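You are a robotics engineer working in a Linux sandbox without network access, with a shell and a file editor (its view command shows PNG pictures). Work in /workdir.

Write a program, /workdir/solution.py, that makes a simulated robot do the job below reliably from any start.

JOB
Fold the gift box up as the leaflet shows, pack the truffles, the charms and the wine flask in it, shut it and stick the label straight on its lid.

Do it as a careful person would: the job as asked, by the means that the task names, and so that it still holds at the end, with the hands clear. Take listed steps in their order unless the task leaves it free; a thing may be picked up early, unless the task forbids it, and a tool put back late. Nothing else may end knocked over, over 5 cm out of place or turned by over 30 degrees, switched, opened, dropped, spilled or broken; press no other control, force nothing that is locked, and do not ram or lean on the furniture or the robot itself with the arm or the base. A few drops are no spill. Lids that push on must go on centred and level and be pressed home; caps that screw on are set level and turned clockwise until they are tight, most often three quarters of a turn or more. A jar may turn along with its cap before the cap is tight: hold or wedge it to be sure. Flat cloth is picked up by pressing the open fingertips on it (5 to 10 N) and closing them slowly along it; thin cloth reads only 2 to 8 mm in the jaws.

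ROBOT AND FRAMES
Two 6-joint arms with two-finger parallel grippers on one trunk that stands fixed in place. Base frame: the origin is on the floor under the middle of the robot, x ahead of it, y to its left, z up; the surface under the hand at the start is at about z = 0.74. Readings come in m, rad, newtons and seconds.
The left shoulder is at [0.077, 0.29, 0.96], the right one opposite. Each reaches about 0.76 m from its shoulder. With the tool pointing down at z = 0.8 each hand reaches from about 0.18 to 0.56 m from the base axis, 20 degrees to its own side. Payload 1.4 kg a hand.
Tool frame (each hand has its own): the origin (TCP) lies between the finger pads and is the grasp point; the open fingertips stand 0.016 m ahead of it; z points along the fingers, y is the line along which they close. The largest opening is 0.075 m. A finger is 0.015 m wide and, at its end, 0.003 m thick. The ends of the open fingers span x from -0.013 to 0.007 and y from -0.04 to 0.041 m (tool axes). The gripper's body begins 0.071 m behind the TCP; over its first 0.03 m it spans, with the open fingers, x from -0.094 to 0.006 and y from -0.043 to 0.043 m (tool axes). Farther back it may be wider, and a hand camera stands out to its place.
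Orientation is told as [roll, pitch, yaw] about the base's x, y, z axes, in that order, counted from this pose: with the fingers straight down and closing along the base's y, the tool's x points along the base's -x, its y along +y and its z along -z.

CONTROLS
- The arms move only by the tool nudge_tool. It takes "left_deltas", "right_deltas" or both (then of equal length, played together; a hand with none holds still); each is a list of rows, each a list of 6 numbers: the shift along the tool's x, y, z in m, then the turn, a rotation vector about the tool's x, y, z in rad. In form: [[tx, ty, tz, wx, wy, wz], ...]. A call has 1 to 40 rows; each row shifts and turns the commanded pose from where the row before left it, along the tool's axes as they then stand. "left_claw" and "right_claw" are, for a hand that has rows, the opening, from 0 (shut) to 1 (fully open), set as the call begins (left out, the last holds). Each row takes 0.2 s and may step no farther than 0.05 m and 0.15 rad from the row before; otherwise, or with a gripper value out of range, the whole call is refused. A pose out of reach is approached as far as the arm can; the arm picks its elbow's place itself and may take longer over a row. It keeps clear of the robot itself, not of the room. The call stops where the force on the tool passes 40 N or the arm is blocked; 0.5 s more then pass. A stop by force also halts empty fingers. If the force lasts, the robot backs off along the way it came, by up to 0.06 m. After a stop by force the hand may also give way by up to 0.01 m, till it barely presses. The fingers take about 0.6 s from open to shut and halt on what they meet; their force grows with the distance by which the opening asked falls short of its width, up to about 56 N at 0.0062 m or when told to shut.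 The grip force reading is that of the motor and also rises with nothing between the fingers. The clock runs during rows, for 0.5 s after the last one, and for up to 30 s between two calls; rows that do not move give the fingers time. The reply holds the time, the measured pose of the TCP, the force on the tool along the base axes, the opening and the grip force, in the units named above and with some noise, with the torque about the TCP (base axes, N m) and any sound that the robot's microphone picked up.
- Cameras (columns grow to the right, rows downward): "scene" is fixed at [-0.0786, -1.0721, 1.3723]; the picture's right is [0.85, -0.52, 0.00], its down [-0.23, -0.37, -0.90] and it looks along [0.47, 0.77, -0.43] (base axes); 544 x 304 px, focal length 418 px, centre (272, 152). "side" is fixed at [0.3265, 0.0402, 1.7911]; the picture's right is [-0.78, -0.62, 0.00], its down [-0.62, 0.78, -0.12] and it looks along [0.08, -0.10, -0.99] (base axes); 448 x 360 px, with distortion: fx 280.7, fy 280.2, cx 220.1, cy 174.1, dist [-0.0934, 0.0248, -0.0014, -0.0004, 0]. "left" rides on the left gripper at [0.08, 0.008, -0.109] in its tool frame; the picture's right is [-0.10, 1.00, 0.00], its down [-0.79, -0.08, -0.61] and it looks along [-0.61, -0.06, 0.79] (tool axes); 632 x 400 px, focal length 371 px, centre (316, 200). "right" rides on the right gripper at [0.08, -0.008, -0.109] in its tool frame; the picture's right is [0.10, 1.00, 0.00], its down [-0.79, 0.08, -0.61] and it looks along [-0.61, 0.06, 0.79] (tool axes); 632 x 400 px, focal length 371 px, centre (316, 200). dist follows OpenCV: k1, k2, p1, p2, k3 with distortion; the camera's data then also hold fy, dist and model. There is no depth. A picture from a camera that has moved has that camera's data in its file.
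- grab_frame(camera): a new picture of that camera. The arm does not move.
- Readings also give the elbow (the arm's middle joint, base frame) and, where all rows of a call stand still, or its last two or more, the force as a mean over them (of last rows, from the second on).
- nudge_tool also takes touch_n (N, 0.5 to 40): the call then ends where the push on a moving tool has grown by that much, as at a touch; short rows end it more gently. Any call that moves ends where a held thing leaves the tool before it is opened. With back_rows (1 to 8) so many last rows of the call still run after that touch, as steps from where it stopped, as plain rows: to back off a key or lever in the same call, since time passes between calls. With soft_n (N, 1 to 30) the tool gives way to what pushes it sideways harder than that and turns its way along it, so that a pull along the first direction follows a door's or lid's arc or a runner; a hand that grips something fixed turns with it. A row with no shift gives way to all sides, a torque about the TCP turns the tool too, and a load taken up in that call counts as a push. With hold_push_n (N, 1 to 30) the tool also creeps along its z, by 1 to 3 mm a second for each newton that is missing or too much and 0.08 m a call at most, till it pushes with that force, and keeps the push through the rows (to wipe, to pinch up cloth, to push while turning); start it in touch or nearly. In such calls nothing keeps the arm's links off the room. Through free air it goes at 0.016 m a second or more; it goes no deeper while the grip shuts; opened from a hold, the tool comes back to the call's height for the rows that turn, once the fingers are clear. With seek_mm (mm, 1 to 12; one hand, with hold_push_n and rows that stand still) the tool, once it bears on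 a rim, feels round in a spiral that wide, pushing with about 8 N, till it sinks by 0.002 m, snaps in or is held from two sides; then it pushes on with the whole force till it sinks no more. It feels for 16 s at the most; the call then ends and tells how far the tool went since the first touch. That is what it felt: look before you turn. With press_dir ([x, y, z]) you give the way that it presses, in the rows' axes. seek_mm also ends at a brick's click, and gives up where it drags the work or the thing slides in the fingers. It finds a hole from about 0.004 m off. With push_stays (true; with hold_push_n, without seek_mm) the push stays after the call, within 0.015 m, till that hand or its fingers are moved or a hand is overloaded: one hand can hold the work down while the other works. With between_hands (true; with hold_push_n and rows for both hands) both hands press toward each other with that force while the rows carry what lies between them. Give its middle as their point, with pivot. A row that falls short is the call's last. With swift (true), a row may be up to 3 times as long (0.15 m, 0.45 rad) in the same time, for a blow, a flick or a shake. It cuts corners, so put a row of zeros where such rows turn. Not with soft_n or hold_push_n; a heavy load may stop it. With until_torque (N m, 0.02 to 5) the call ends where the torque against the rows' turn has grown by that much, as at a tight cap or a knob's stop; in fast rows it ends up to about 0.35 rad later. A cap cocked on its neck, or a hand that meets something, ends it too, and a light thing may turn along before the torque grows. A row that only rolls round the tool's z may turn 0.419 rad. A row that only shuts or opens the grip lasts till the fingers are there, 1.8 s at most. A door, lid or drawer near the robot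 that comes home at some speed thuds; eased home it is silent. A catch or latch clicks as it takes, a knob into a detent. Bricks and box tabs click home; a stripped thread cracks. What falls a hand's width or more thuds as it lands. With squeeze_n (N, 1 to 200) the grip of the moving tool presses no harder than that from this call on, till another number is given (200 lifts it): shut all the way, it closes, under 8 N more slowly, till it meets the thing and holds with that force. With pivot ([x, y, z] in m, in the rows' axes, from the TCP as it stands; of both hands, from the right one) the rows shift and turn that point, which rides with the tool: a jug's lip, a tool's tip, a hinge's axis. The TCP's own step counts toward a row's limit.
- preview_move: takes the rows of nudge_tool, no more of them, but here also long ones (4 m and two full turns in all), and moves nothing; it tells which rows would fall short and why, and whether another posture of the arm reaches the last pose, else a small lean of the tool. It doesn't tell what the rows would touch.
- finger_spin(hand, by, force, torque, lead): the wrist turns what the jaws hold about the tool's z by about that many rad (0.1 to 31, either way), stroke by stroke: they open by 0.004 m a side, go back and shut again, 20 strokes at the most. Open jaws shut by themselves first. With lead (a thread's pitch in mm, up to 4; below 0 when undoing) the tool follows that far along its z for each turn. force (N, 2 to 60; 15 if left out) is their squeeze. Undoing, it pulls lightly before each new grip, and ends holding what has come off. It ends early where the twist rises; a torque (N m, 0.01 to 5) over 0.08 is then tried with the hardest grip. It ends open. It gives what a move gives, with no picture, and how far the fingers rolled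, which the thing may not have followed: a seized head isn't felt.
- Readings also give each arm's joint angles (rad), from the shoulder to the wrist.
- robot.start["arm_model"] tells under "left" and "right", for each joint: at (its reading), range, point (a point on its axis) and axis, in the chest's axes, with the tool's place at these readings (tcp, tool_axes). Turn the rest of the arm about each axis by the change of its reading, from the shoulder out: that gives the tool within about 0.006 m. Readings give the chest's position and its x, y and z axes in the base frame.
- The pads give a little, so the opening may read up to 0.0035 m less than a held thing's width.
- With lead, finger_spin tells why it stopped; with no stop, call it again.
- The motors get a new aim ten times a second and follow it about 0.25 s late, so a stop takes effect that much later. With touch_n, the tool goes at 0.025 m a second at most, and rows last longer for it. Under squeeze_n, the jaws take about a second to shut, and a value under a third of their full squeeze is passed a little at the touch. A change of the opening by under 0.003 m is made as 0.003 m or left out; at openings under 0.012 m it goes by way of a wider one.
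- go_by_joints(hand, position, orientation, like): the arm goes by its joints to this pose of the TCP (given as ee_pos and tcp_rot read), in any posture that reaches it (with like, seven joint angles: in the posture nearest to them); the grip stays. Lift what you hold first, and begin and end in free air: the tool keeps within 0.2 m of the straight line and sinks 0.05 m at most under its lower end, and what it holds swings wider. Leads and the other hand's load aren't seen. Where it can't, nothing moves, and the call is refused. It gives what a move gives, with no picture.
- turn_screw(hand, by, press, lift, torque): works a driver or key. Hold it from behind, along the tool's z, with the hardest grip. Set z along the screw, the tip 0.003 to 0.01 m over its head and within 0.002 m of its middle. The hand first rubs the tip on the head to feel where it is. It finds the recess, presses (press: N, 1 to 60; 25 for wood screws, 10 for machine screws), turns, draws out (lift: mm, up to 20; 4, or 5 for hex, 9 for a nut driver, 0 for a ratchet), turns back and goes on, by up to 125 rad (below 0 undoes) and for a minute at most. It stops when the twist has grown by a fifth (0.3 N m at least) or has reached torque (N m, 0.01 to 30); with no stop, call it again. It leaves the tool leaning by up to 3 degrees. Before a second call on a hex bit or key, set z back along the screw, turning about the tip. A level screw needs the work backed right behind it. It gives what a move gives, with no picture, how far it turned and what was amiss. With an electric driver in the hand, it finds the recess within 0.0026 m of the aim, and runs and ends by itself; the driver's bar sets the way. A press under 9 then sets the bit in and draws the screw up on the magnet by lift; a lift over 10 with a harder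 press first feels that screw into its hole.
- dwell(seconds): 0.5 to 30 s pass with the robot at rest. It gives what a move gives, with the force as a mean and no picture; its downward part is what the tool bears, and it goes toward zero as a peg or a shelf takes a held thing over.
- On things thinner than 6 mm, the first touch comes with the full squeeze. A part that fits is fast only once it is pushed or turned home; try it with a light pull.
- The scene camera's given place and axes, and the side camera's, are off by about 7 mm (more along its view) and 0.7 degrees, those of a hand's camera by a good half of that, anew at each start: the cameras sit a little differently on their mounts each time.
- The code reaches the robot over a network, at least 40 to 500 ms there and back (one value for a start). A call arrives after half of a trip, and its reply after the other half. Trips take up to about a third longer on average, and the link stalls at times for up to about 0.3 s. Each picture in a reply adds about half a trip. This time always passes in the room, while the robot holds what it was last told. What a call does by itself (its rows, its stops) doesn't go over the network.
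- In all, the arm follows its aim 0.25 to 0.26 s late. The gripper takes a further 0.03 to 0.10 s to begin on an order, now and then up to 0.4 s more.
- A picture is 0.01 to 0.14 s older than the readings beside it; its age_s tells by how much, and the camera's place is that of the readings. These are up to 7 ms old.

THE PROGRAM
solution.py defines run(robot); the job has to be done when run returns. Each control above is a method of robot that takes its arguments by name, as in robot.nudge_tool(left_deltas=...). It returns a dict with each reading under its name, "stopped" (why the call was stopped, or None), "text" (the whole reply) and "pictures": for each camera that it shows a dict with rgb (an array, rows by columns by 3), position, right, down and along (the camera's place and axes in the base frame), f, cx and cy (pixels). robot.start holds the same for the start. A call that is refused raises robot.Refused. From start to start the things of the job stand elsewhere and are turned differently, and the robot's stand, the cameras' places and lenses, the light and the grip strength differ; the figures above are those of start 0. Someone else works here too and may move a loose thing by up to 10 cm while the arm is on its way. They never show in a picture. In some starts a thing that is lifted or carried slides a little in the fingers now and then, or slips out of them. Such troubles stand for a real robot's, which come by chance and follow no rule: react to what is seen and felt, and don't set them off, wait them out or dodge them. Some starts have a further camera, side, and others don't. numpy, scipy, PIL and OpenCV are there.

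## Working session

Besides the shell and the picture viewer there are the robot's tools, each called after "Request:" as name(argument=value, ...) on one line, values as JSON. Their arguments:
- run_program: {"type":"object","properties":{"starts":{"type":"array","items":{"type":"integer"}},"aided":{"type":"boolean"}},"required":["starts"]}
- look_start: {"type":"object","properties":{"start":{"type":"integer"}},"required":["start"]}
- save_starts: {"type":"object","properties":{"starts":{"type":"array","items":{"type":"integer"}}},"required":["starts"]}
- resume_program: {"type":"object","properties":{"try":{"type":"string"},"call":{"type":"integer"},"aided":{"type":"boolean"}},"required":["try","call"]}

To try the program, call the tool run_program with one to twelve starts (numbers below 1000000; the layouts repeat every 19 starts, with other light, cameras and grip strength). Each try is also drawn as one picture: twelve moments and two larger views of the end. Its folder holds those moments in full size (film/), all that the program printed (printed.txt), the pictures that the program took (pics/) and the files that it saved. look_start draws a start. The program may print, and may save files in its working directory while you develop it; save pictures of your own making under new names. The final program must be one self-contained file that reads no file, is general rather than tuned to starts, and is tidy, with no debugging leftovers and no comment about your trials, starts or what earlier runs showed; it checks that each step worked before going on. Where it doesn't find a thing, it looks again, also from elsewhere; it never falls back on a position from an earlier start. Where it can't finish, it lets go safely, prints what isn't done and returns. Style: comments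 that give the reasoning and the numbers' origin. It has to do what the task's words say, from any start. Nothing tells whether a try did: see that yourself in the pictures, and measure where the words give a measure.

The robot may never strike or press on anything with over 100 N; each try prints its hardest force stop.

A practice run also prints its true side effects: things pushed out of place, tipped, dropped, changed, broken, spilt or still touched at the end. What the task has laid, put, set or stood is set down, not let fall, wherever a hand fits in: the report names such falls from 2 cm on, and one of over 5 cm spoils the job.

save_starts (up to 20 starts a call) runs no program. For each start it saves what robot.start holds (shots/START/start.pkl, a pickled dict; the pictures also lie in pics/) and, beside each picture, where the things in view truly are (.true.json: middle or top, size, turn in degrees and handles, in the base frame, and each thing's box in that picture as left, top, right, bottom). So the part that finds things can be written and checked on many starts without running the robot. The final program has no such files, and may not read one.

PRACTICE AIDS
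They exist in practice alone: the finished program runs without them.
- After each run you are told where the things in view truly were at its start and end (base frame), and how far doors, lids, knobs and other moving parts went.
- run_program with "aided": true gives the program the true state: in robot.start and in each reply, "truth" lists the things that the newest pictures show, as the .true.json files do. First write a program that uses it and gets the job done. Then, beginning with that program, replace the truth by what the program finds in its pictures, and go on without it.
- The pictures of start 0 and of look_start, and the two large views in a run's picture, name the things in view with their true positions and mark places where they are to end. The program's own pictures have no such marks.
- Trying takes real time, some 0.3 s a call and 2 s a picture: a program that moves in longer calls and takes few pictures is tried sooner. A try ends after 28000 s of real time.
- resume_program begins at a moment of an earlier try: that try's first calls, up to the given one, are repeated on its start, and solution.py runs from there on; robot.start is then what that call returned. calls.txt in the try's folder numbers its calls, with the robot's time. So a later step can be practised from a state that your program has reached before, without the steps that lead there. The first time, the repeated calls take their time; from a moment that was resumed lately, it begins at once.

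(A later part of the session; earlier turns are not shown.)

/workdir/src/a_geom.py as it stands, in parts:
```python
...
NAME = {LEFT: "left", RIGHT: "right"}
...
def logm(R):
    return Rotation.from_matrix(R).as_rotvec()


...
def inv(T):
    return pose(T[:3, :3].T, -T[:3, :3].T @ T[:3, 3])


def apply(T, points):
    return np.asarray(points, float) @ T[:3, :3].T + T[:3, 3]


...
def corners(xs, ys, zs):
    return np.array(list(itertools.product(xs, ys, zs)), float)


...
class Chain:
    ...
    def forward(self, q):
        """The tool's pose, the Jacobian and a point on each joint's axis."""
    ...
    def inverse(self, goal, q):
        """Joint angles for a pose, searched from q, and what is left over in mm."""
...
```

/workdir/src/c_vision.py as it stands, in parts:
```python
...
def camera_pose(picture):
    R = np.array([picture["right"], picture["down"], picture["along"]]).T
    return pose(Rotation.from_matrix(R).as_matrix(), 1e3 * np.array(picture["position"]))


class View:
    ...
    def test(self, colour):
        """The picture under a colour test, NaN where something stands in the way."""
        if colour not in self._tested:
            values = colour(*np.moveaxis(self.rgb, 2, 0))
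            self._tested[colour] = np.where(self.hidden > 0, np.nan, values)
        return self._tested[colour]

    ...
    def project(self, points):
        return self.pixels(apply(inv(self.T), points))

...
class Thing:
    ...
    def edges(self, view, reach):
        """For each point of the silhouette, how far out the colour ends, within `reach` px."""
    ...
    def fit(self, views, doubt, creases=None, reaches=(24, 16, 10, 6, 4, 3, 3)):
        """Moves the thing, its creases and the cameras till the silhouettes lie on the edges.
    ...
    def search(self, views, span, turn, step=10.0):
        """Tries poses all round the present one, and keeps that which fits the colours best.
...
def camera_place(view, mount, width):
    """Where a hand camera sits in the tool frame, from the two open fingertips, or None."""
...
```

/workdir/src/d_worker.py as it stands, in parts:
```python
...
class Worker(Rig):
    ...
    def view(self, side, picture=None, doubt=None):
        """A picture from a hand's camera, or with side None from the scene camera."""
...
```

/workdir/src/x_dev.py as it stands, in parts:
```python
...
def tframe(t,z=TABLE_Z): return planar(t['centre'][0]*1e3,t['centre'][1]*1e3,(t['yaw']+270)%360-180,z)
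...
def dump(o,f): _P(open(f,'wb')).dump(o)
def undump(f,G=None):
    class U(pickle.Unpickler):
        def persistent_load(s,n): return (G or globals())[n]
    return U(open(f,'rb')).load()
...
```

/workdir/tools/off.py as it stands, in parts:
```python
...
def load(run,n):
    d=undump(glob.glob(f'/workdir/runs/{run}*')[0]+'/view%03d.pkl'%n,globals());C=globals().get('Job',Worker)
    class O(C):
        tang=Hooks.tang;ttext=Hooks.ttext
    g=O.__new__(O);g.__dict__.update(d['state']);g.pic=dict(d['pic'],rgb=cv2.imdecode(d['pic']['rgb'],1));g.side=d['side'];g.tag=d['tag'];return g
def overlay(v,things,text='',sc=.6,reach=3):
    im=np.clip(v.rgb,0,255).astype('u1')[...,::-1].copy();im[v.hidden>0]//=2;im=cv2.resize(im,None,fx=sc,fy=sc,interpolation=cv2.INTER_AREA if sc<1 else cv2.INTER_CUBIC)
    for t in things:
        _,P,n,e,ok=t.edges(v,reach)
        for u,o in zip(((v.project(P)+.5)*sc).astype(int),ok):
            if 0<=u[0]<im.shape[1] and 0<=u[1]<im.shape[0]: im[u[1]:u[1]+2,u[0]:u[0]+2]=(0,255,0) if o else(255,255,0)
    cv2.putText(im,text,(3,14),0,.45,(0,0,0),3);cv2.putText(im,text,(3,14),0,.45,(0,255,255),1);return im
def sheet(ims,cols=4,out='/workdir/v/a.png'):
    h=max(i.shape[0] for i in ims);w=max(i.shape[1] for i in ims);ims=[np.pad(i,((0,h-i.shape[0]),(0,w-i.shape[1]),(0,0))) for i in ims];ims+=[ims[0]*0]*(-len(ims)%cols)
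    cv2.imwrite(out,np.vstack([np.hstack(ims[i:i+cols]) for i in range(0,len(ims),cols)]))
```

Request:
run_program(starts=[29,32], aided=true)

```text
start 29: the program ran to its end; ended at 54 s after 38 calls; force stops 0; side effects: none; picture: runs/075_start29/film.png
truly, at the start (base frame, m): gift box middle [0.268, -0.056, 0.741], turned -101.0 degrees; truffles middle [0.369, 0.296, 0.753], turned -98.0 degrees; gift box inside top [0.272, -0.057, 0.743], turned -101.0 degrees; charms middle [0.285, 0.308, 0.753], turned -98.0 degrees; wine flask middle [0.453, 0.283, 0.755], turned -8.0 degrees; label middle [0.306, -0.456, 0.815], turned -85.0 degrees; gift box back wall middle [0.359, -0.074, 0.741], turned to -0.0 degrees (shut 90.0, open 0.0); gift box right back ear middle [0.335, -0.187, 0.741], turned to 0.0 degrees (shut 90.0, open 0.0); gift box right outer wall middle [0.243, -0.183, 0.741], turned to -0.0 degrees (shut 90.0, open 0.0); gift box lid middle [0.447, -0.092, 0.741], turned to -0.0 degrees (shut 90.0, open 0.0); gift box left inner wall middle [0.308, 0.146, 0.741], turned to 0.0 degrees (shut 90.0, open 0.0); gift box right lid wing middle [0.426, -0.198, 0.741], turned to 0.0 degrees (shut 90.0, open 0.0); gift box right wall top middle [0.236, -0.221, 0.741], turned to 0.0 degrees (shut 90.0, open 0.0); gift tray middle [0.369, 0.296, 0.746], turned -98.0 degrees; gift box left wall top middle [0.301, 0.108, 0.741], turned to 0.0 degrees (shut 90.0, open 0.0); gift box front wall middle [0.178, -0.039, 0.741], turned to 0.0 degrees (shut 90.0, open 0.0)
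truly, at the end (base frame, m): gift box middle [0.268, -0.056, 0.741], turned -101.0 degrees; truffles middle [0.369, 0.296, 0.753], turned -98.0 degrees; gift box inside top [0.272, -0.057, 0.743], turned -101.0 degrees; charms middle [0.285, 0.308, 0.753], turned -98.0 degrees; wine flask middle [0.453, 0.283, 0.755], turned -8.0 degrees; label middle [0.306, -0.456, 0.815], turned -85.0 degrees; gift box left outer wall middle [0.293, 0.07, 0.741], turned to -0.0 degrees (shut 90.0, open 0.0); gift box left back ear middle [0.38, 0.039, 0.741], turned to 0.0 degrees (shut 90.0, open 0.0); gift box left wall top middle [0.301, 0.108, 0.741], turned to 0.0 degrees (shut 90.0, open 0.0); gift box back wall middle [0.359, -0.074, 0.741], turned to -0.0 degrees (shut 90.0, open 0.0); gift box left inner wall middle [0.308, 0.146, 0.741], turned to 0.0 degrees (shut 90.0, open 0.0); gift box left front ear middle [0.202, 0.074, 0.741], turned to -0.0 degrees (shut 90.0, open 0.0); gift box front wall middle [0.178, -0.039, 0.741], turned to 0.0 degrees (shut 90.0, open 0.0); gift box left lid wing middle [0.468, 0.014, 0.741], turned to 0.0 degrees (shut 90.0, open 0.0); gift box lid middle [0.447, -0.092, 0.741], turned to -0.0 degrees (shut 90.0, open 0.0); label feeder middle [0.348, -0.453, 0.777], turned -85.0 degrees
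truly, parts that move: gift box back wall turns from 90 (shut) to 0 (open) degrees: -0 at the start, -0 to -0 on the way, -0 at the end; gift box right back ear turns from 90 (shut) to 0 (open) degrees: 0 at the start, 0 to 0 on the way, 0 at the end; gift box right outer wall turns from 90 (shut) to 0 (open) degrees: -0 at the start, -0 to -0 on the way, -0 at the end; gift box lid turns from 90 (shut) to 0 (open) degrees: -0 at the start, -0 to -0 on the way, -0 at the end; gift box left inner wall turns from 90 (shut) to 0 (open) degrees: 0 at the start, 0 to 0 on the way, 0 at the end; gift box right lid wing turns from 90 (shut) to 0 (open) degrees: 0 at the start, 0 to 0 on the way, 0 at the end; gift box right wall top turns from 90 (shut) to 0 (open) degrees: 0 at the start, 0 to 0 on the way, 0 at the end; gift box left wall top turns from 90 (shut) to 0 (open) degrees: 0 at the start, 0 to 0 on the way, 0 at the end

start 32: the program ran to its end; ended at 106 s after 58 calls; force stops 0; side effects: none; picture: runs/075_start32/film.png
truly, at the start (base frame, m): gift box middle [0.362, -0.05, 0.741], turned -108.0 degrees; truffles middle [0.423, 0.322, 0.753], turned -73.0 degrees; gift box inside top [0.366, -0.051, 0.743], turned -108.0 degrees; charms middle [0.342, 0.297, 0.753], turned -73.0 degrees; wine flask middle [0.505, 0.347, 0.755], turned 17.0 degrees; label middle [0.386, -0.453, 0.815], turned -71.0 degrees; gift box right outer wall middle [0.322, -0.173, 0.741], turned to -0.0 degrees (shut 90.0, open 0.0); gift box right front ear middle [0.24, -0.132, 0.741], turned to -0.0 degrees (shut 90.0, open 0.0); gift box front wall middle [0.275, -0.022, 0.741], turned to 0.0 degrees (shut 90.0, open 0.0); gift box right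 wall top middle [0.311, -0.21, 0.741], turned to 0.0 degrees (shut 90.0, open 0.0); gift box left inner wall middle [0.425, 0.146, 0.741], turned to 0.0 degrees (shut 90.0, open 0.0); gift box right back ear middle [0.413, -0.188, 0.741], turned to 0.0 degrees (shut 90.0, open 0.0); gift box left wall top middle [0.413, 0.11, 0.741], turned to 0.0 degrees (shut 90.0, open 0.0); gift box left front ear middle [0.311, 0.087, 0.741], turned to -0.0 degrees (shut 90.0, open 0.0); gift box back wall middle [0.45, -0.078, 0.741], turned to -0.0 degrees (shut 90.0, open 0.0); gift box right inner wall middle [0.299, -0.246, 0.741], turned to 0.0 degrees (shut 90.0, open 0.0)
truly, at the end (base frame, m): gift box middle [0.362, -0.05, 0.741], turned -108.0 degrees; truffles middle [0.423, 0.322, 0.753], turned -73.0 degrees; gift box inside top [0.366, -0.051, 0.743], turned -108.0 degrees; charms middle [0.342, 0.297, 0.753], turned -73.0 degrees; wine flask middle [0.505, 0.347, 0.755], turned 17.0 degrees; label middle [0.386, -0.453, 0.815], turned -71.0 degrees; gift box right inner wall middle [0.299, -0.246, 0.741], turned to 0.0 degrees (shut 90.0, open 0.0); gift tray middle [0.423, 0.322, 0.746], turned -73.0 degrees; gift box right wall top middle [0.311, -0.21, 0.741], turned to 0.0 degrees (shut 90.0, open 0.0); label feeder middle [0.427, -0.439, 0.777], turned -71.0 degrees; gift box right outer wall middle [0.322, -0.173, 0.741], turned to -0.0 degrees (shut 90.0, open 0.0); gift box right back ear middle [0.413, -0.188, 0.741], turned to 0.0 degrees (shut 90.0, open 0.0); gift box right front ear middle [0.24, -0.132, 0.741], turned to -0.0 degrees (shut 90.0, open 0.0); gift box left inner wall middle [0.425, 0.146, 0.741], turned to 0.0 degrees (shut 90.0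, open 0.0); gift box right lid wing middle [0.502, -0.209, 0.741], turned to 0.0 degrees (shut 90.0, open 0.0); gift box left front ear middle [0.311, 0.087, 0.741], turned to -0.0 degrees (shut 90.0, open 0.0)
truly, parts that move: gift box right outer wall turns from 90 (shut) to 0 (open) degrees: -0 at the start, -0 to -0 on the way, -0 at the end; gift box right front ear turns from 90 (shut) to 0 (open) degrees: -0 at the start, -0 to -0 on the way, -0 at the end; gift box front wall turns from 90 (shut) to 0 (open) degrees: 0 at the start, 0 to 0 on the way, 0 at the end; gift box right wall top turns from 90 (shut) to 0 (open) degrees: 0 at the start, 0 to 0 on the way, 0 at the end; gift box left inner wall turns from 90 (shut) to 0 (open) degrees: 0 at the start, 0 to 0 on the way, 0 at the end; gift box right back ear turns from 90 (shut) to 0 (open) degrees: 0 at the start, 0 to 0 on the way, 0 at the end; gift box left wall top turns from 90 (shut) to 0 (open) degrees: 0 at the start, 0 to 0 on the way, 0 at the end; gift box left front ear turns from 90 (shut) to 0 (open) degrees: -0 at the start, -0 to -0 on the way, -0 at the end
```

```bash
cd /workdir; for d in $(ls -d runs/*|tail -2); do echo $d; cut -c1-420 $d/dbg.txt; done; cat > v/t3.py <<'E'
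import sys;sys.path.insert(0,'/workdir/tools')
from off import *
ims=[]
for r in('074_start19','074_start36','075_start29','075_start32'):
  n0=len(glob.glob(f'runs/{r}/view*.pkl'))
  for n in(n0-4,n0-2,n0-3,n0-1):
    g=load(r,n);v=g.view(g.side,g.pic);v.hidden[:]=0;ims.append(overlay(v,[],r[4:]+' '+g.tag,.55))
sheet(ims)
E
python3 v/t3.py
```

```text
runs/075_start29
[0, 2, 3, 3, 3, 4, 7, 3] box err [ 0.2 -8.5 -1.9] [ 1.9  0.9 -1.1 -1.6  1.4  0.4] [-4.4  1.7 -0.5  3.2 -1.5 -0.1] [  82.2    6.6 -112.5] [  76.7  -10.6 -104.3]
SAVED cal call 21 t=36
4 0 left hand would fall short: row 17, 18, 19, 20, 21, 22, 23, 24, 25, 26, 27, 28, 29, 30 (row 17: the arm would meet the robot's body; short by 0.006 m and 0.0 rad; no clear posture reaches the last pose from here)
17 0 left hand would fall short: row 13, 14, 15, 16, 17, 18, 19, 20, 21, 22, 23, 24, 25, 26, 27, 28, 29, 30 (row 13: the arm would meet the robot's body; short by 0.004 m and 0.0 rad; no clear posture reaches the last pose from here)
17 -30 left hand would fall short: row 6, 7, 8, 9, 10, 11, 12, 13, 14, 15, 16, 17, 18, 19, 20, 21, 22, 23, 24, 25, 26, 27, 28, 29, 30 (row 6: the arm would meet the robot's body; short by 0.005 m and 0.0 rad; no clear posture reaches the last pose from here)
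runs/075_start32
TROUBLE the views of the blank don't agree
```

View /workdir/v/a.png

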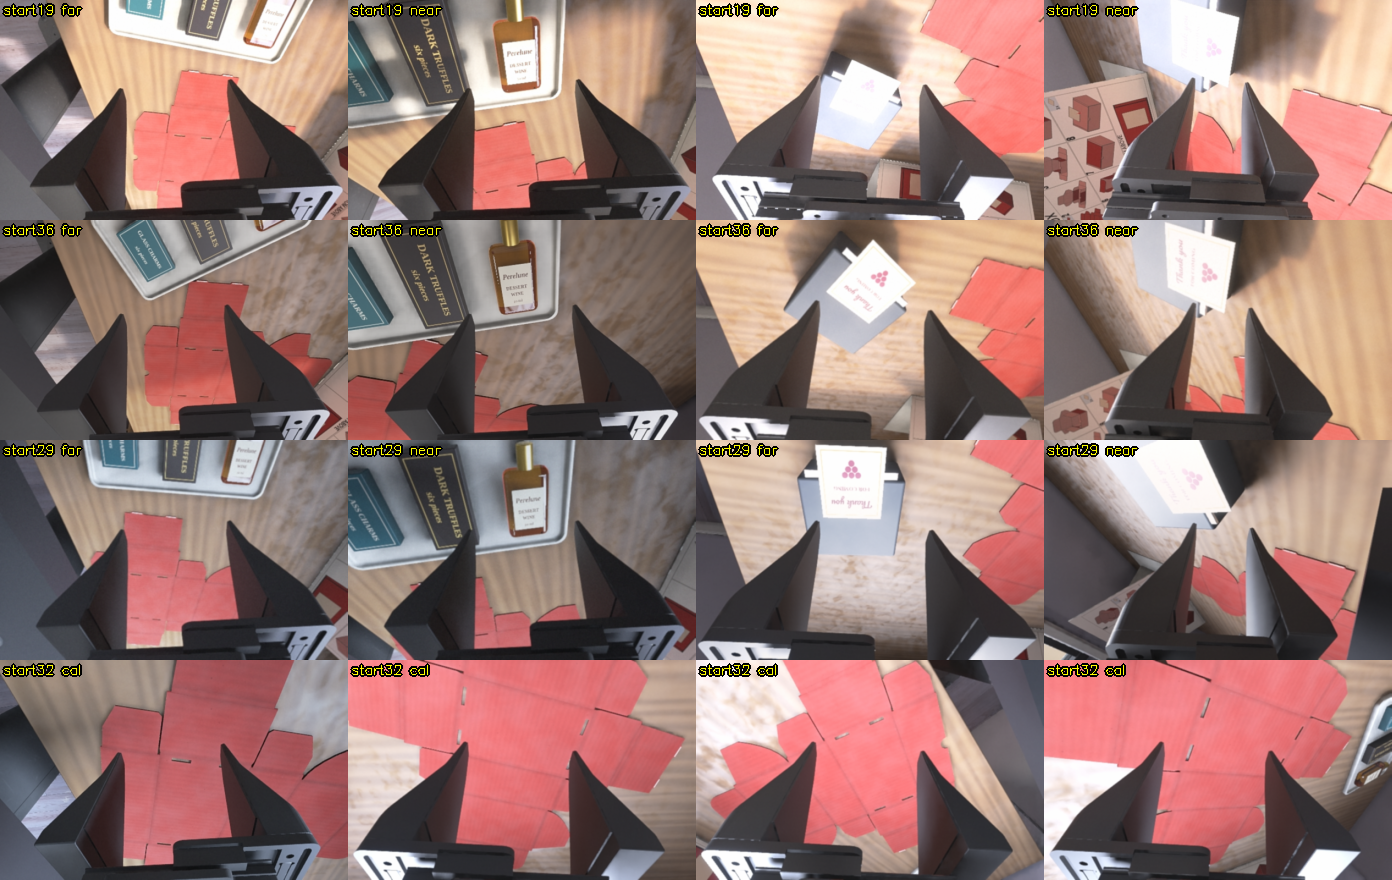

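```bash
cd /workdir; cat > v/t3.py <<'E'
import sys;sys.path.insert(0,'/workdir/tools')
from off import *
ims=[];r=sys.argv[1]
for n in range(5,13):
    g=load(r,n);v=g.view(g.side,g.pic,(15,5));T0=v.T;Q=[];print(n,getattr(g,'ww',''),end=' ')
    for span in(70,40,40):
        g.box.search([v],span,12);q=g.box.fit([v],(30,10),reaches=(45,35,25,16,10,6,4,3,3));Q.append(round(q,2))
        if q>.8: break
    a=g.arm[g.side];E=inv(tframe(g.truth['gift box'])@inv(g.box.frame)@v.T@inv(a.mount))@a.read
    print(*Q,camera_place(v,a.mount,a.width),E[:3,3],np.degrees(logm(E[:3,:3])));ims.append(overlay(v,[g.box],'%d %.2f'%(n,q),.5))
sheet(ims);print(load(r,14).ww)
E
python3 v/t3.py 075_start32
```

```text
5  0.93 None [ -9.5 -14.0   7.0] [-3.5 -3.8 -7.3]
6 [1] 0.98 None [ -9.9 -29.9  -3.7] [ 1.7 -4.5 -7.3]
7 [1, 3] 0.91 [  85.9   10.3 -115.5] [23.7 -7.6 20.5] [-1.6 -0.7 -8.1]
8 [1, 3, 7] 0.99 [  86.0   10.3 -115.4] [-14.1 -11.7   2.8] [-4.2 -3.0 -7.8]
9 [1, 3, 7, 9] 0.94 [  81.2   -7.0 -109.9] [-2.5  2.2  2.7] [-0.1 -2.0 -6.7]
10 [1, 3, 7, 9, 13] 0.93 None [ 5.2  5.3 -1.1] [-1.8 -0.3 -6.5]
11 [1, 3, 7, 9, 13, 13] 0.89 [  81.1   -6.9 -109.9] [-1.1  3.3  1.4] [-1.5 -1.4 -7.0]
12 [1, 3, 7, 9, 13, 13, 13] 0.94 [  82.3   -6.3 -112.8] [-8.3 -0.9  0.4] [ 0.9 -2.1 -6.9]
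[1, 3, 7, 9, 13, 13, 13, 13, 13]
```

View /workdir/v/a.png

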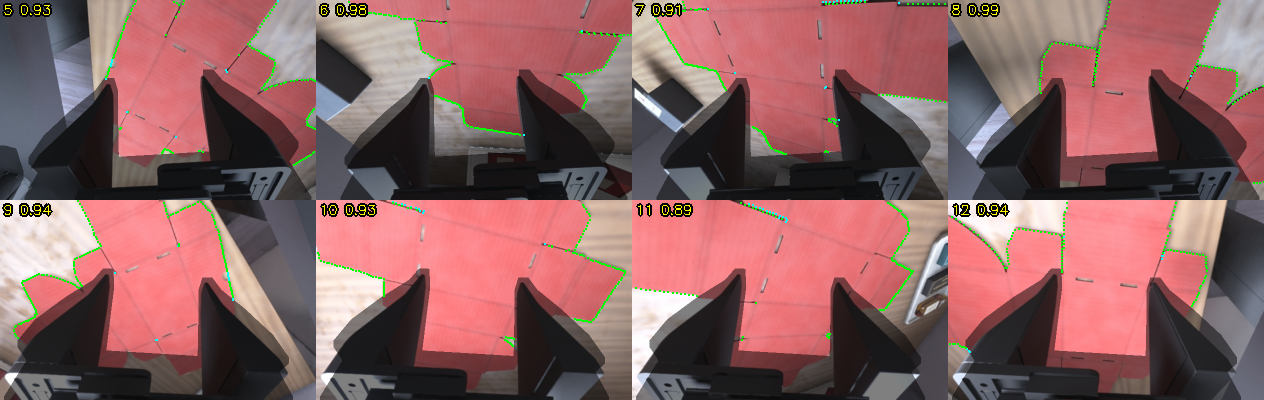

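```bash
cd /workdir && cat > v/t5.py <<'E'
import sys;sys.path.insert(0,'/workdir/tools')
from off import *
def sights(r,ns):
    S=[];g0=load(r,ns[-1]+2 if os.path.exists(f'runs/{r}/view%03d.pkl'%(ns[-1]+2)) else ns[-1])
    for n in ns:
        g=load(r,n);v=g.view(g.side,g.pic,(15,5))
        for span in(70,40,40):
            g.box.search([v],span,12);q=g.box.fit([v],(30,10),reaches=(45,35,25,16,10,6,4,3,3))
            if q>.8: a=g.arm[g.side];S.append((g.side,a.q,a.read,inv(g.box.frame)@v.T));break
    return g0,S
D={}
for r,ns in(('075_start32',[*range(5,13),*range(14,22)]),('075_start29',range(5,13)),('074_start19',range(5,13)),('074_start36',range(5,13))):
    g,S=sights(r,list(ns));B=tframe(g.truth['gift box']);D[r]=(S,B,{s:(a.chain,a.mount) for s,a in g.arm.items()})
    for s in NAME:
        a=g.arm[s];c=a.chain
        def m(x): return np.array([np.r_[(E:=inv(B@cam@inv(a.mount))@c.forward(q+np.radians(x))[0]@inv(c.forward(q)[0])@read)[:3,3],np.degrees(logm(E[:3,:3]))/.45] for h,q,read,cam in S if h==s])
        x=least_squares(lambda x:np.r_[m(x).ravel(),x/1.7],np.zeros(6)).x;print(r,s,x,'worst',np.abs(m(x)).max(0))
        if r[-2:]=='32': print(m(x)[:4],np.degrees([q for h,q,_,_ in S if h==s][:4]).round().astype(int).tolist())
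dump(D,'v/sights.pkl')
E
python3 v/t5.py
```

```text
075_start32 1 [-2.2  5.9 -9.9  8.4 -2.5 -9.7] worst [19.6 11.2  9.8  2.4  8.5  6.5]
[[ 1.6  1.9 -3.2  2.4 -4.0 -0.4]
 [-0.5 -0.7 -5.0  1.6  0.0 -0.4]
 [12.6  5.8  7.6  0.4  6.2 -5.2]
 [-8.6 11.2 -4.8  1.5 -4.2 -0.5]] [[42, 41, 61, 84, 86, -28], [46, 63, 25, 76, 85, 42], [29, 29, 103, 40, 66, 18], [42, 30, 101, 46, 92, -44]]
075_start32 -1 [-1.0  1.5 -1.6  2.1  1.1  5.4] worst [3.6 2.5 1.7 0.5 1.5 1.2]
[[ 3.2 -0.2  1.4  0.5  0.2 -0.3]
 [ 1.1  2.5  0.2  0.3  0.7  0.3]
 [-1.9  1.0 -0.1 -0.0 -0.9  0.2]
 [ 0.9 -0.6  0.5  0.5  0.0 -1.2]] [[29, 18, 96, 72, 85, -22], [36, 35, 77, 74, 83, 39], [14, 13, 125, 35, 64, 9], [30, 18, 117, 43, 89, -51]]
075_start29 1 [ 1.2 -0.8  1.5 -2.4  1.3  1.6] worst [2.7 3.9 3.3 1.4 3.1 0.6]
075_start29 -1 [-3.0  3.1 -2.3  3.6 -1.5 -0.6] worst [1.1 2.6 2.1 0.9 2.1 0.8]
074_start19 1 [ 0.5  1.3 -1.4  0.4  2.3  0.4] worst [1.7 3.2 0.6 1.1 0.2 0.5]
074_start19 -1 [ 0.6  0.9 -1.2  0.9  1.5  2.9] worst [2.9 2.5 3.0 0.6 2.8 0.7]
074_start36 1 [-0.2  2.3 -3.3  2.5  1.8  1.0] worst [1.4 2.9 2.8 1.6 1.1 0.7]
074_start36 -1 [ 1.4 -0.6  0.7 -1.5  2.1 -0.7] worst [2.2 1.9 2.1 0.7 1.3 0.6]
```

```bash
cd /workdir && cat > v/t6.py <<'E'
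import sys;sys.path.insert(0,'/workdir/tools')
from off import *
D=undump('v/sights.pkl',globals());S,B,A=D['075_start32'];c,X=A[1]
for h,q,read,cam in S:
    if h==1:
        T=B@cam@inv(X);qt,e=c.inverse(T,q);print(np.degrees(q),'dq',np.degrees(qt-q),'dp',T[:3,3]-read[:3,3],'fk',(c.forward(q)[0]-read)[:3,3],np.degrees(logm(read[:3,:3].T@c.forward(q)[0][:3,:3])))
g=load('075_start32',7);print({k:v for k,v in g.pic.items() if k!='rgb'})
E
python3 v/t6.py; grep -n '' runs/075_start32/calls.txt | sed -n 1,12p | tr '\n' ' '
```

```text
[ 42.2  41.2  61.2  83.9  85.7 -27.5] dq [ -1.2   6.7 -10.5   4.1  -0.8  -8.9] dp [10.0  6.1 -0.3] fk [ 0.1 -0.4 -0.1] [-0.0 -0.0  0.0]
[45.8 63.0 24.9 75.9 85.2 42.1] dq [ -2.0   7.1 -11.1   8.9  -1.8  -9.8] dp [  2.3  24.4 -14.9] fk [-0.4 -0.2 -0.1] [ 0.0 -0.0 -0.1]
[ 28.7  28.9 102.6  39.8  66.0  17.8] dq [ -1.9   4.8 -11.2   7.5  -1.9 -10.4] dp [30.4  0.3 13.3] fk [-0.3 -0.2 -0.2] [ 0.0  0.1 -0.1]
[ 42.2  30.0 101.1  45.8  91.7 -43.6] dq [-1.5  4.1 -5.5  6.5 -0.7 -9.2] dp [ 9.2  7.9 -2.8] fk [-0.2 -0.2 -0.4] [-0.1  0.0  0.0]
[ 43.7  35.6  69.9  76.9  87.7 -18.8] dq [-1.4  6.0 -8.9  8.2 -0.9 -9.2] dp [10.3  7.6  0.0] fk [-0.1 -0.2 -0.3] [0.0 0.0 0.0]
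[45.4 63.5 25.1 72.0 85.2 42.0] dq [ -2.0   8.3 -14.1  11.3  -2.0  -9.9] dp [  0.3  25.8 -13.7] fk [ 0.0 -0.6  0.9] [ 0.1 -0.1  0.0]
[ 29.7  29.7 100.6  40.7  66.6  20.1] dq [ -1.9   5.1 -12.5   7.5  -2.1 -10.5] dp [35.7 -2.6 16.8] fk [0.1 0.0 0.0] [ 0.1 -0.1 -0.1]
[ 42.5  28.4 103.3  45.4  92.5 -43.2] dq [-1.8  4.0 -5.4  6.5 -0.9 -9.5] dp [ 9.9  8.4 -2.2] fk [ 0.0 -0.1 -0.4] [-0.0 -0.0  0.1]
{'position': array([0.3, 0.1, 0.9]), 'right': array([ 0.3,  0.9, -0.4]), 'down': array([0.8, 0.0, 0.6]), 'along': array([ 0.5, -0.5, -0.7]), 'f': 370.6, 'cx': 316.0, 'cy': 200.0, 'age_s': 0.044}
1:1 5.1 s nudge_tool 2:2 5.2 s grab_frame 3:3 8.4 s nudge_tool 4:4 8.5 s grab_frame 5:5 12.2 s nudge_tool 6:6 12.4 s grab_frame 7:7 15.2 s nudge_tool 8:8 15.3 s grab_frame 9:9 19.4 s nudge_tool 10:10 19.6 s grab_frame 11:11 22.4 s nudge_tool 12:12 24.6 s nudge_tool 
```

```bash
cd /workdir && cat > v/t6.py <<'E'
import sys;sys.path.insert(0,'/workdir/tools')
from off import *
r='075_start32';X0={s:a.mount.copy() for s,a in load(r,1).arm.items()};ims=[]
for n in range(5,13):
    g=load(r,n);a=g.arm[g.side];E=inv(a.read@X0[g.side])@camera_pose(g.pic);print(n,E[:3,3],np.degrees(logm(E[:3,:3])),(inv(a.told)@a.read)[:3,3],a.felt)
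    if n in(7,8):
        v=g.view(g.side,g.pic,(15,5));g.box.search([v],70,12);q=g.box.fit([v],(30,10),reaches=(45,35,25,16,10,6,4,3,3));_,P,nn,e,ok=g.box.edges(v,3);print('rms',e[ok].std(),ok.sum())
        im=overlay(v,[g.box],'',1.1)
        for u in v.project(apply(g.box.frame,corners((-41,-19,19,41),(-86.3,86.3),[2.5]))): cv2.circle(im,tuple(((u+.5)*1.1).astype(int)),2,(255,0,0),-1)
        ims.append(im)
sheet(ims,2)
E
python3 v/t6.py
```

```text
5 [0.1 0.2 0.7] [-0.0  0.0 -0.1] [-1.2 -0.6  0.9] [-2.0  2.7 -0.7]
6 [-0.2 -0.6 -0.1] [-0.0  0.0 -0.1] [-24.2 -21.1   1.4] [-4.3  4.5 -1.8]
7 [ 0.0 -0.4  0.3] [ 0.1  0.1 -0.1] [-0.7  0.8 -1.6] [ 1.9 -1.0  0.0]
rms 1.124029927936449 177
8 [-0.0  0.2  0.6] [ 0.1  0.1 -0.1] [ 0.4 -0.9  0.5] [ 0.9 -0.7 -0.1]
rms 1.3219535084365917 120
9 [-0.4 -0.3 -0.1] [-0.1 -0.0  0.1] [ 0.9  1.2 -0.2] [-1.3 -1.2  0.6]
10 [-0.2 -0.2  0.1] [-0.1  0.0  0.0] [ 0.4 -0.5 -0.6] [-2.0 -1.8 -0.2]
11 [ 0.1 -0.2  0.4] [-0.0 -0.0  0.1] [1.2 0.1 0.1] [ 1.5  0.7 -0.1]
12 [-0.6 -0.8 -0.2] [-0.1 -0.0  0.2] [-1.1  0.1 -0.5] [0.1 0.5 0.7]
```

View /workdir/v/a.png

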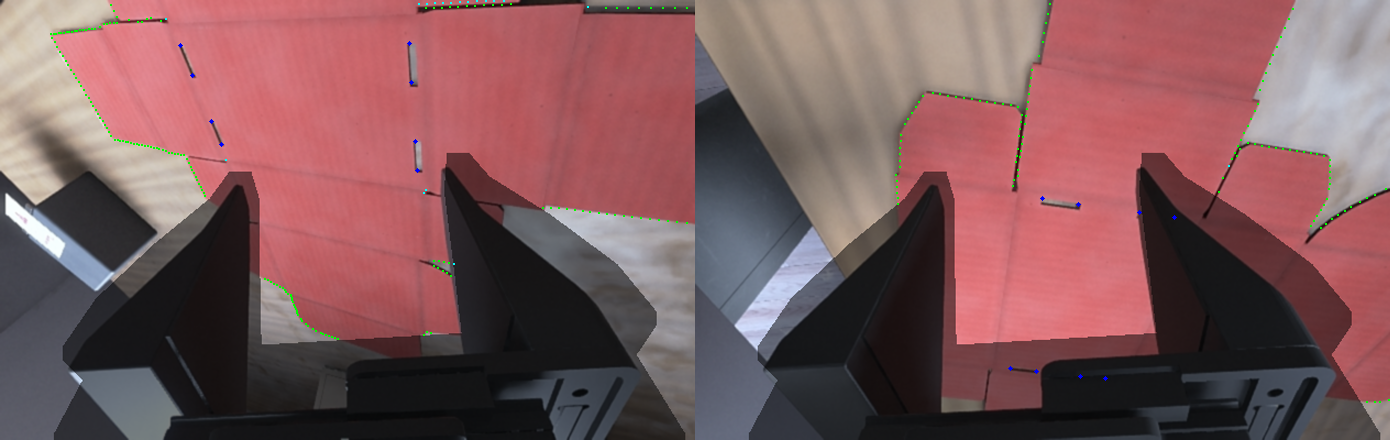

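```bash
cd /workdir && cat > v/t6.py <<'E'
import sys;sys.path.insert(0,'/workdir/tools')
from off import *
ims=[]
for r,n,(x,y) in(('075_start32',8,(190,60)),('075_start32',8,(440,110)),('075_start29',12,(120,70)),('074_start36',8,(330,20))):
    g=load(r,n);p=g.pic['rgb'][y:y+80,x:x+130];v=g.view(g.side,g.pic);e=v.test(red_card)[y:y+80,x:x+130]
    ims+=[cv2.resize(p[...,::-1],None,fx=2.6,fy=2.6,interpolation=cv2.INTER_NEAREST)]
    ims+=[cv2.resize(cv2.cvtColor(np.clip(np.nan_to_num(e)*170+20,0,255).astype('u1'),cv2.COLOR_GRAY2BGR),None,fx=2.6,fy=2.6,interpolation=cv2.INTER_NEAREST)]
    if x==190: print(g.pic['rgb'][78:94,250].tolist(),np.round(v.test(red_card)[78:94,250],1));print(g.pic['rgb'][130,178:192].tolist())
sheet(ims[::2]+ims[1::2],4)
E
python3 v/t6.py
```

```text
[[175, 157, 144], [176, 158, 144], [173, 156, 142], [169, 152, 139], [166, 150, 138], [159, 143, 132], [156, 142, 132], [148, 136, 126], [145, 133, 124], [144, 132, 124], [139, 125, 119], [52, 27, 23], [113, 63, 62], [188, 112, 116], [187, 97, 102], [188, 95, 100]] [0.0 0.0 0.0 0.0 0.0 0.0 0.0 0.0 0.0 0.0 0.1 0.5 0.8 0.8 0.9 1.0]
[[127, 117, 110], [123, 113, 105], [118, 108, 102], [115, 103, 97], [113, 102, 95], [109, 99, 91], [105, 90, 84], [102, 73, 69], [178, 126, 126], [157, 88, 91], [164, 88, 94], [167, 88, 95], [164, 85, 92], [166, 87, 94]]
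```

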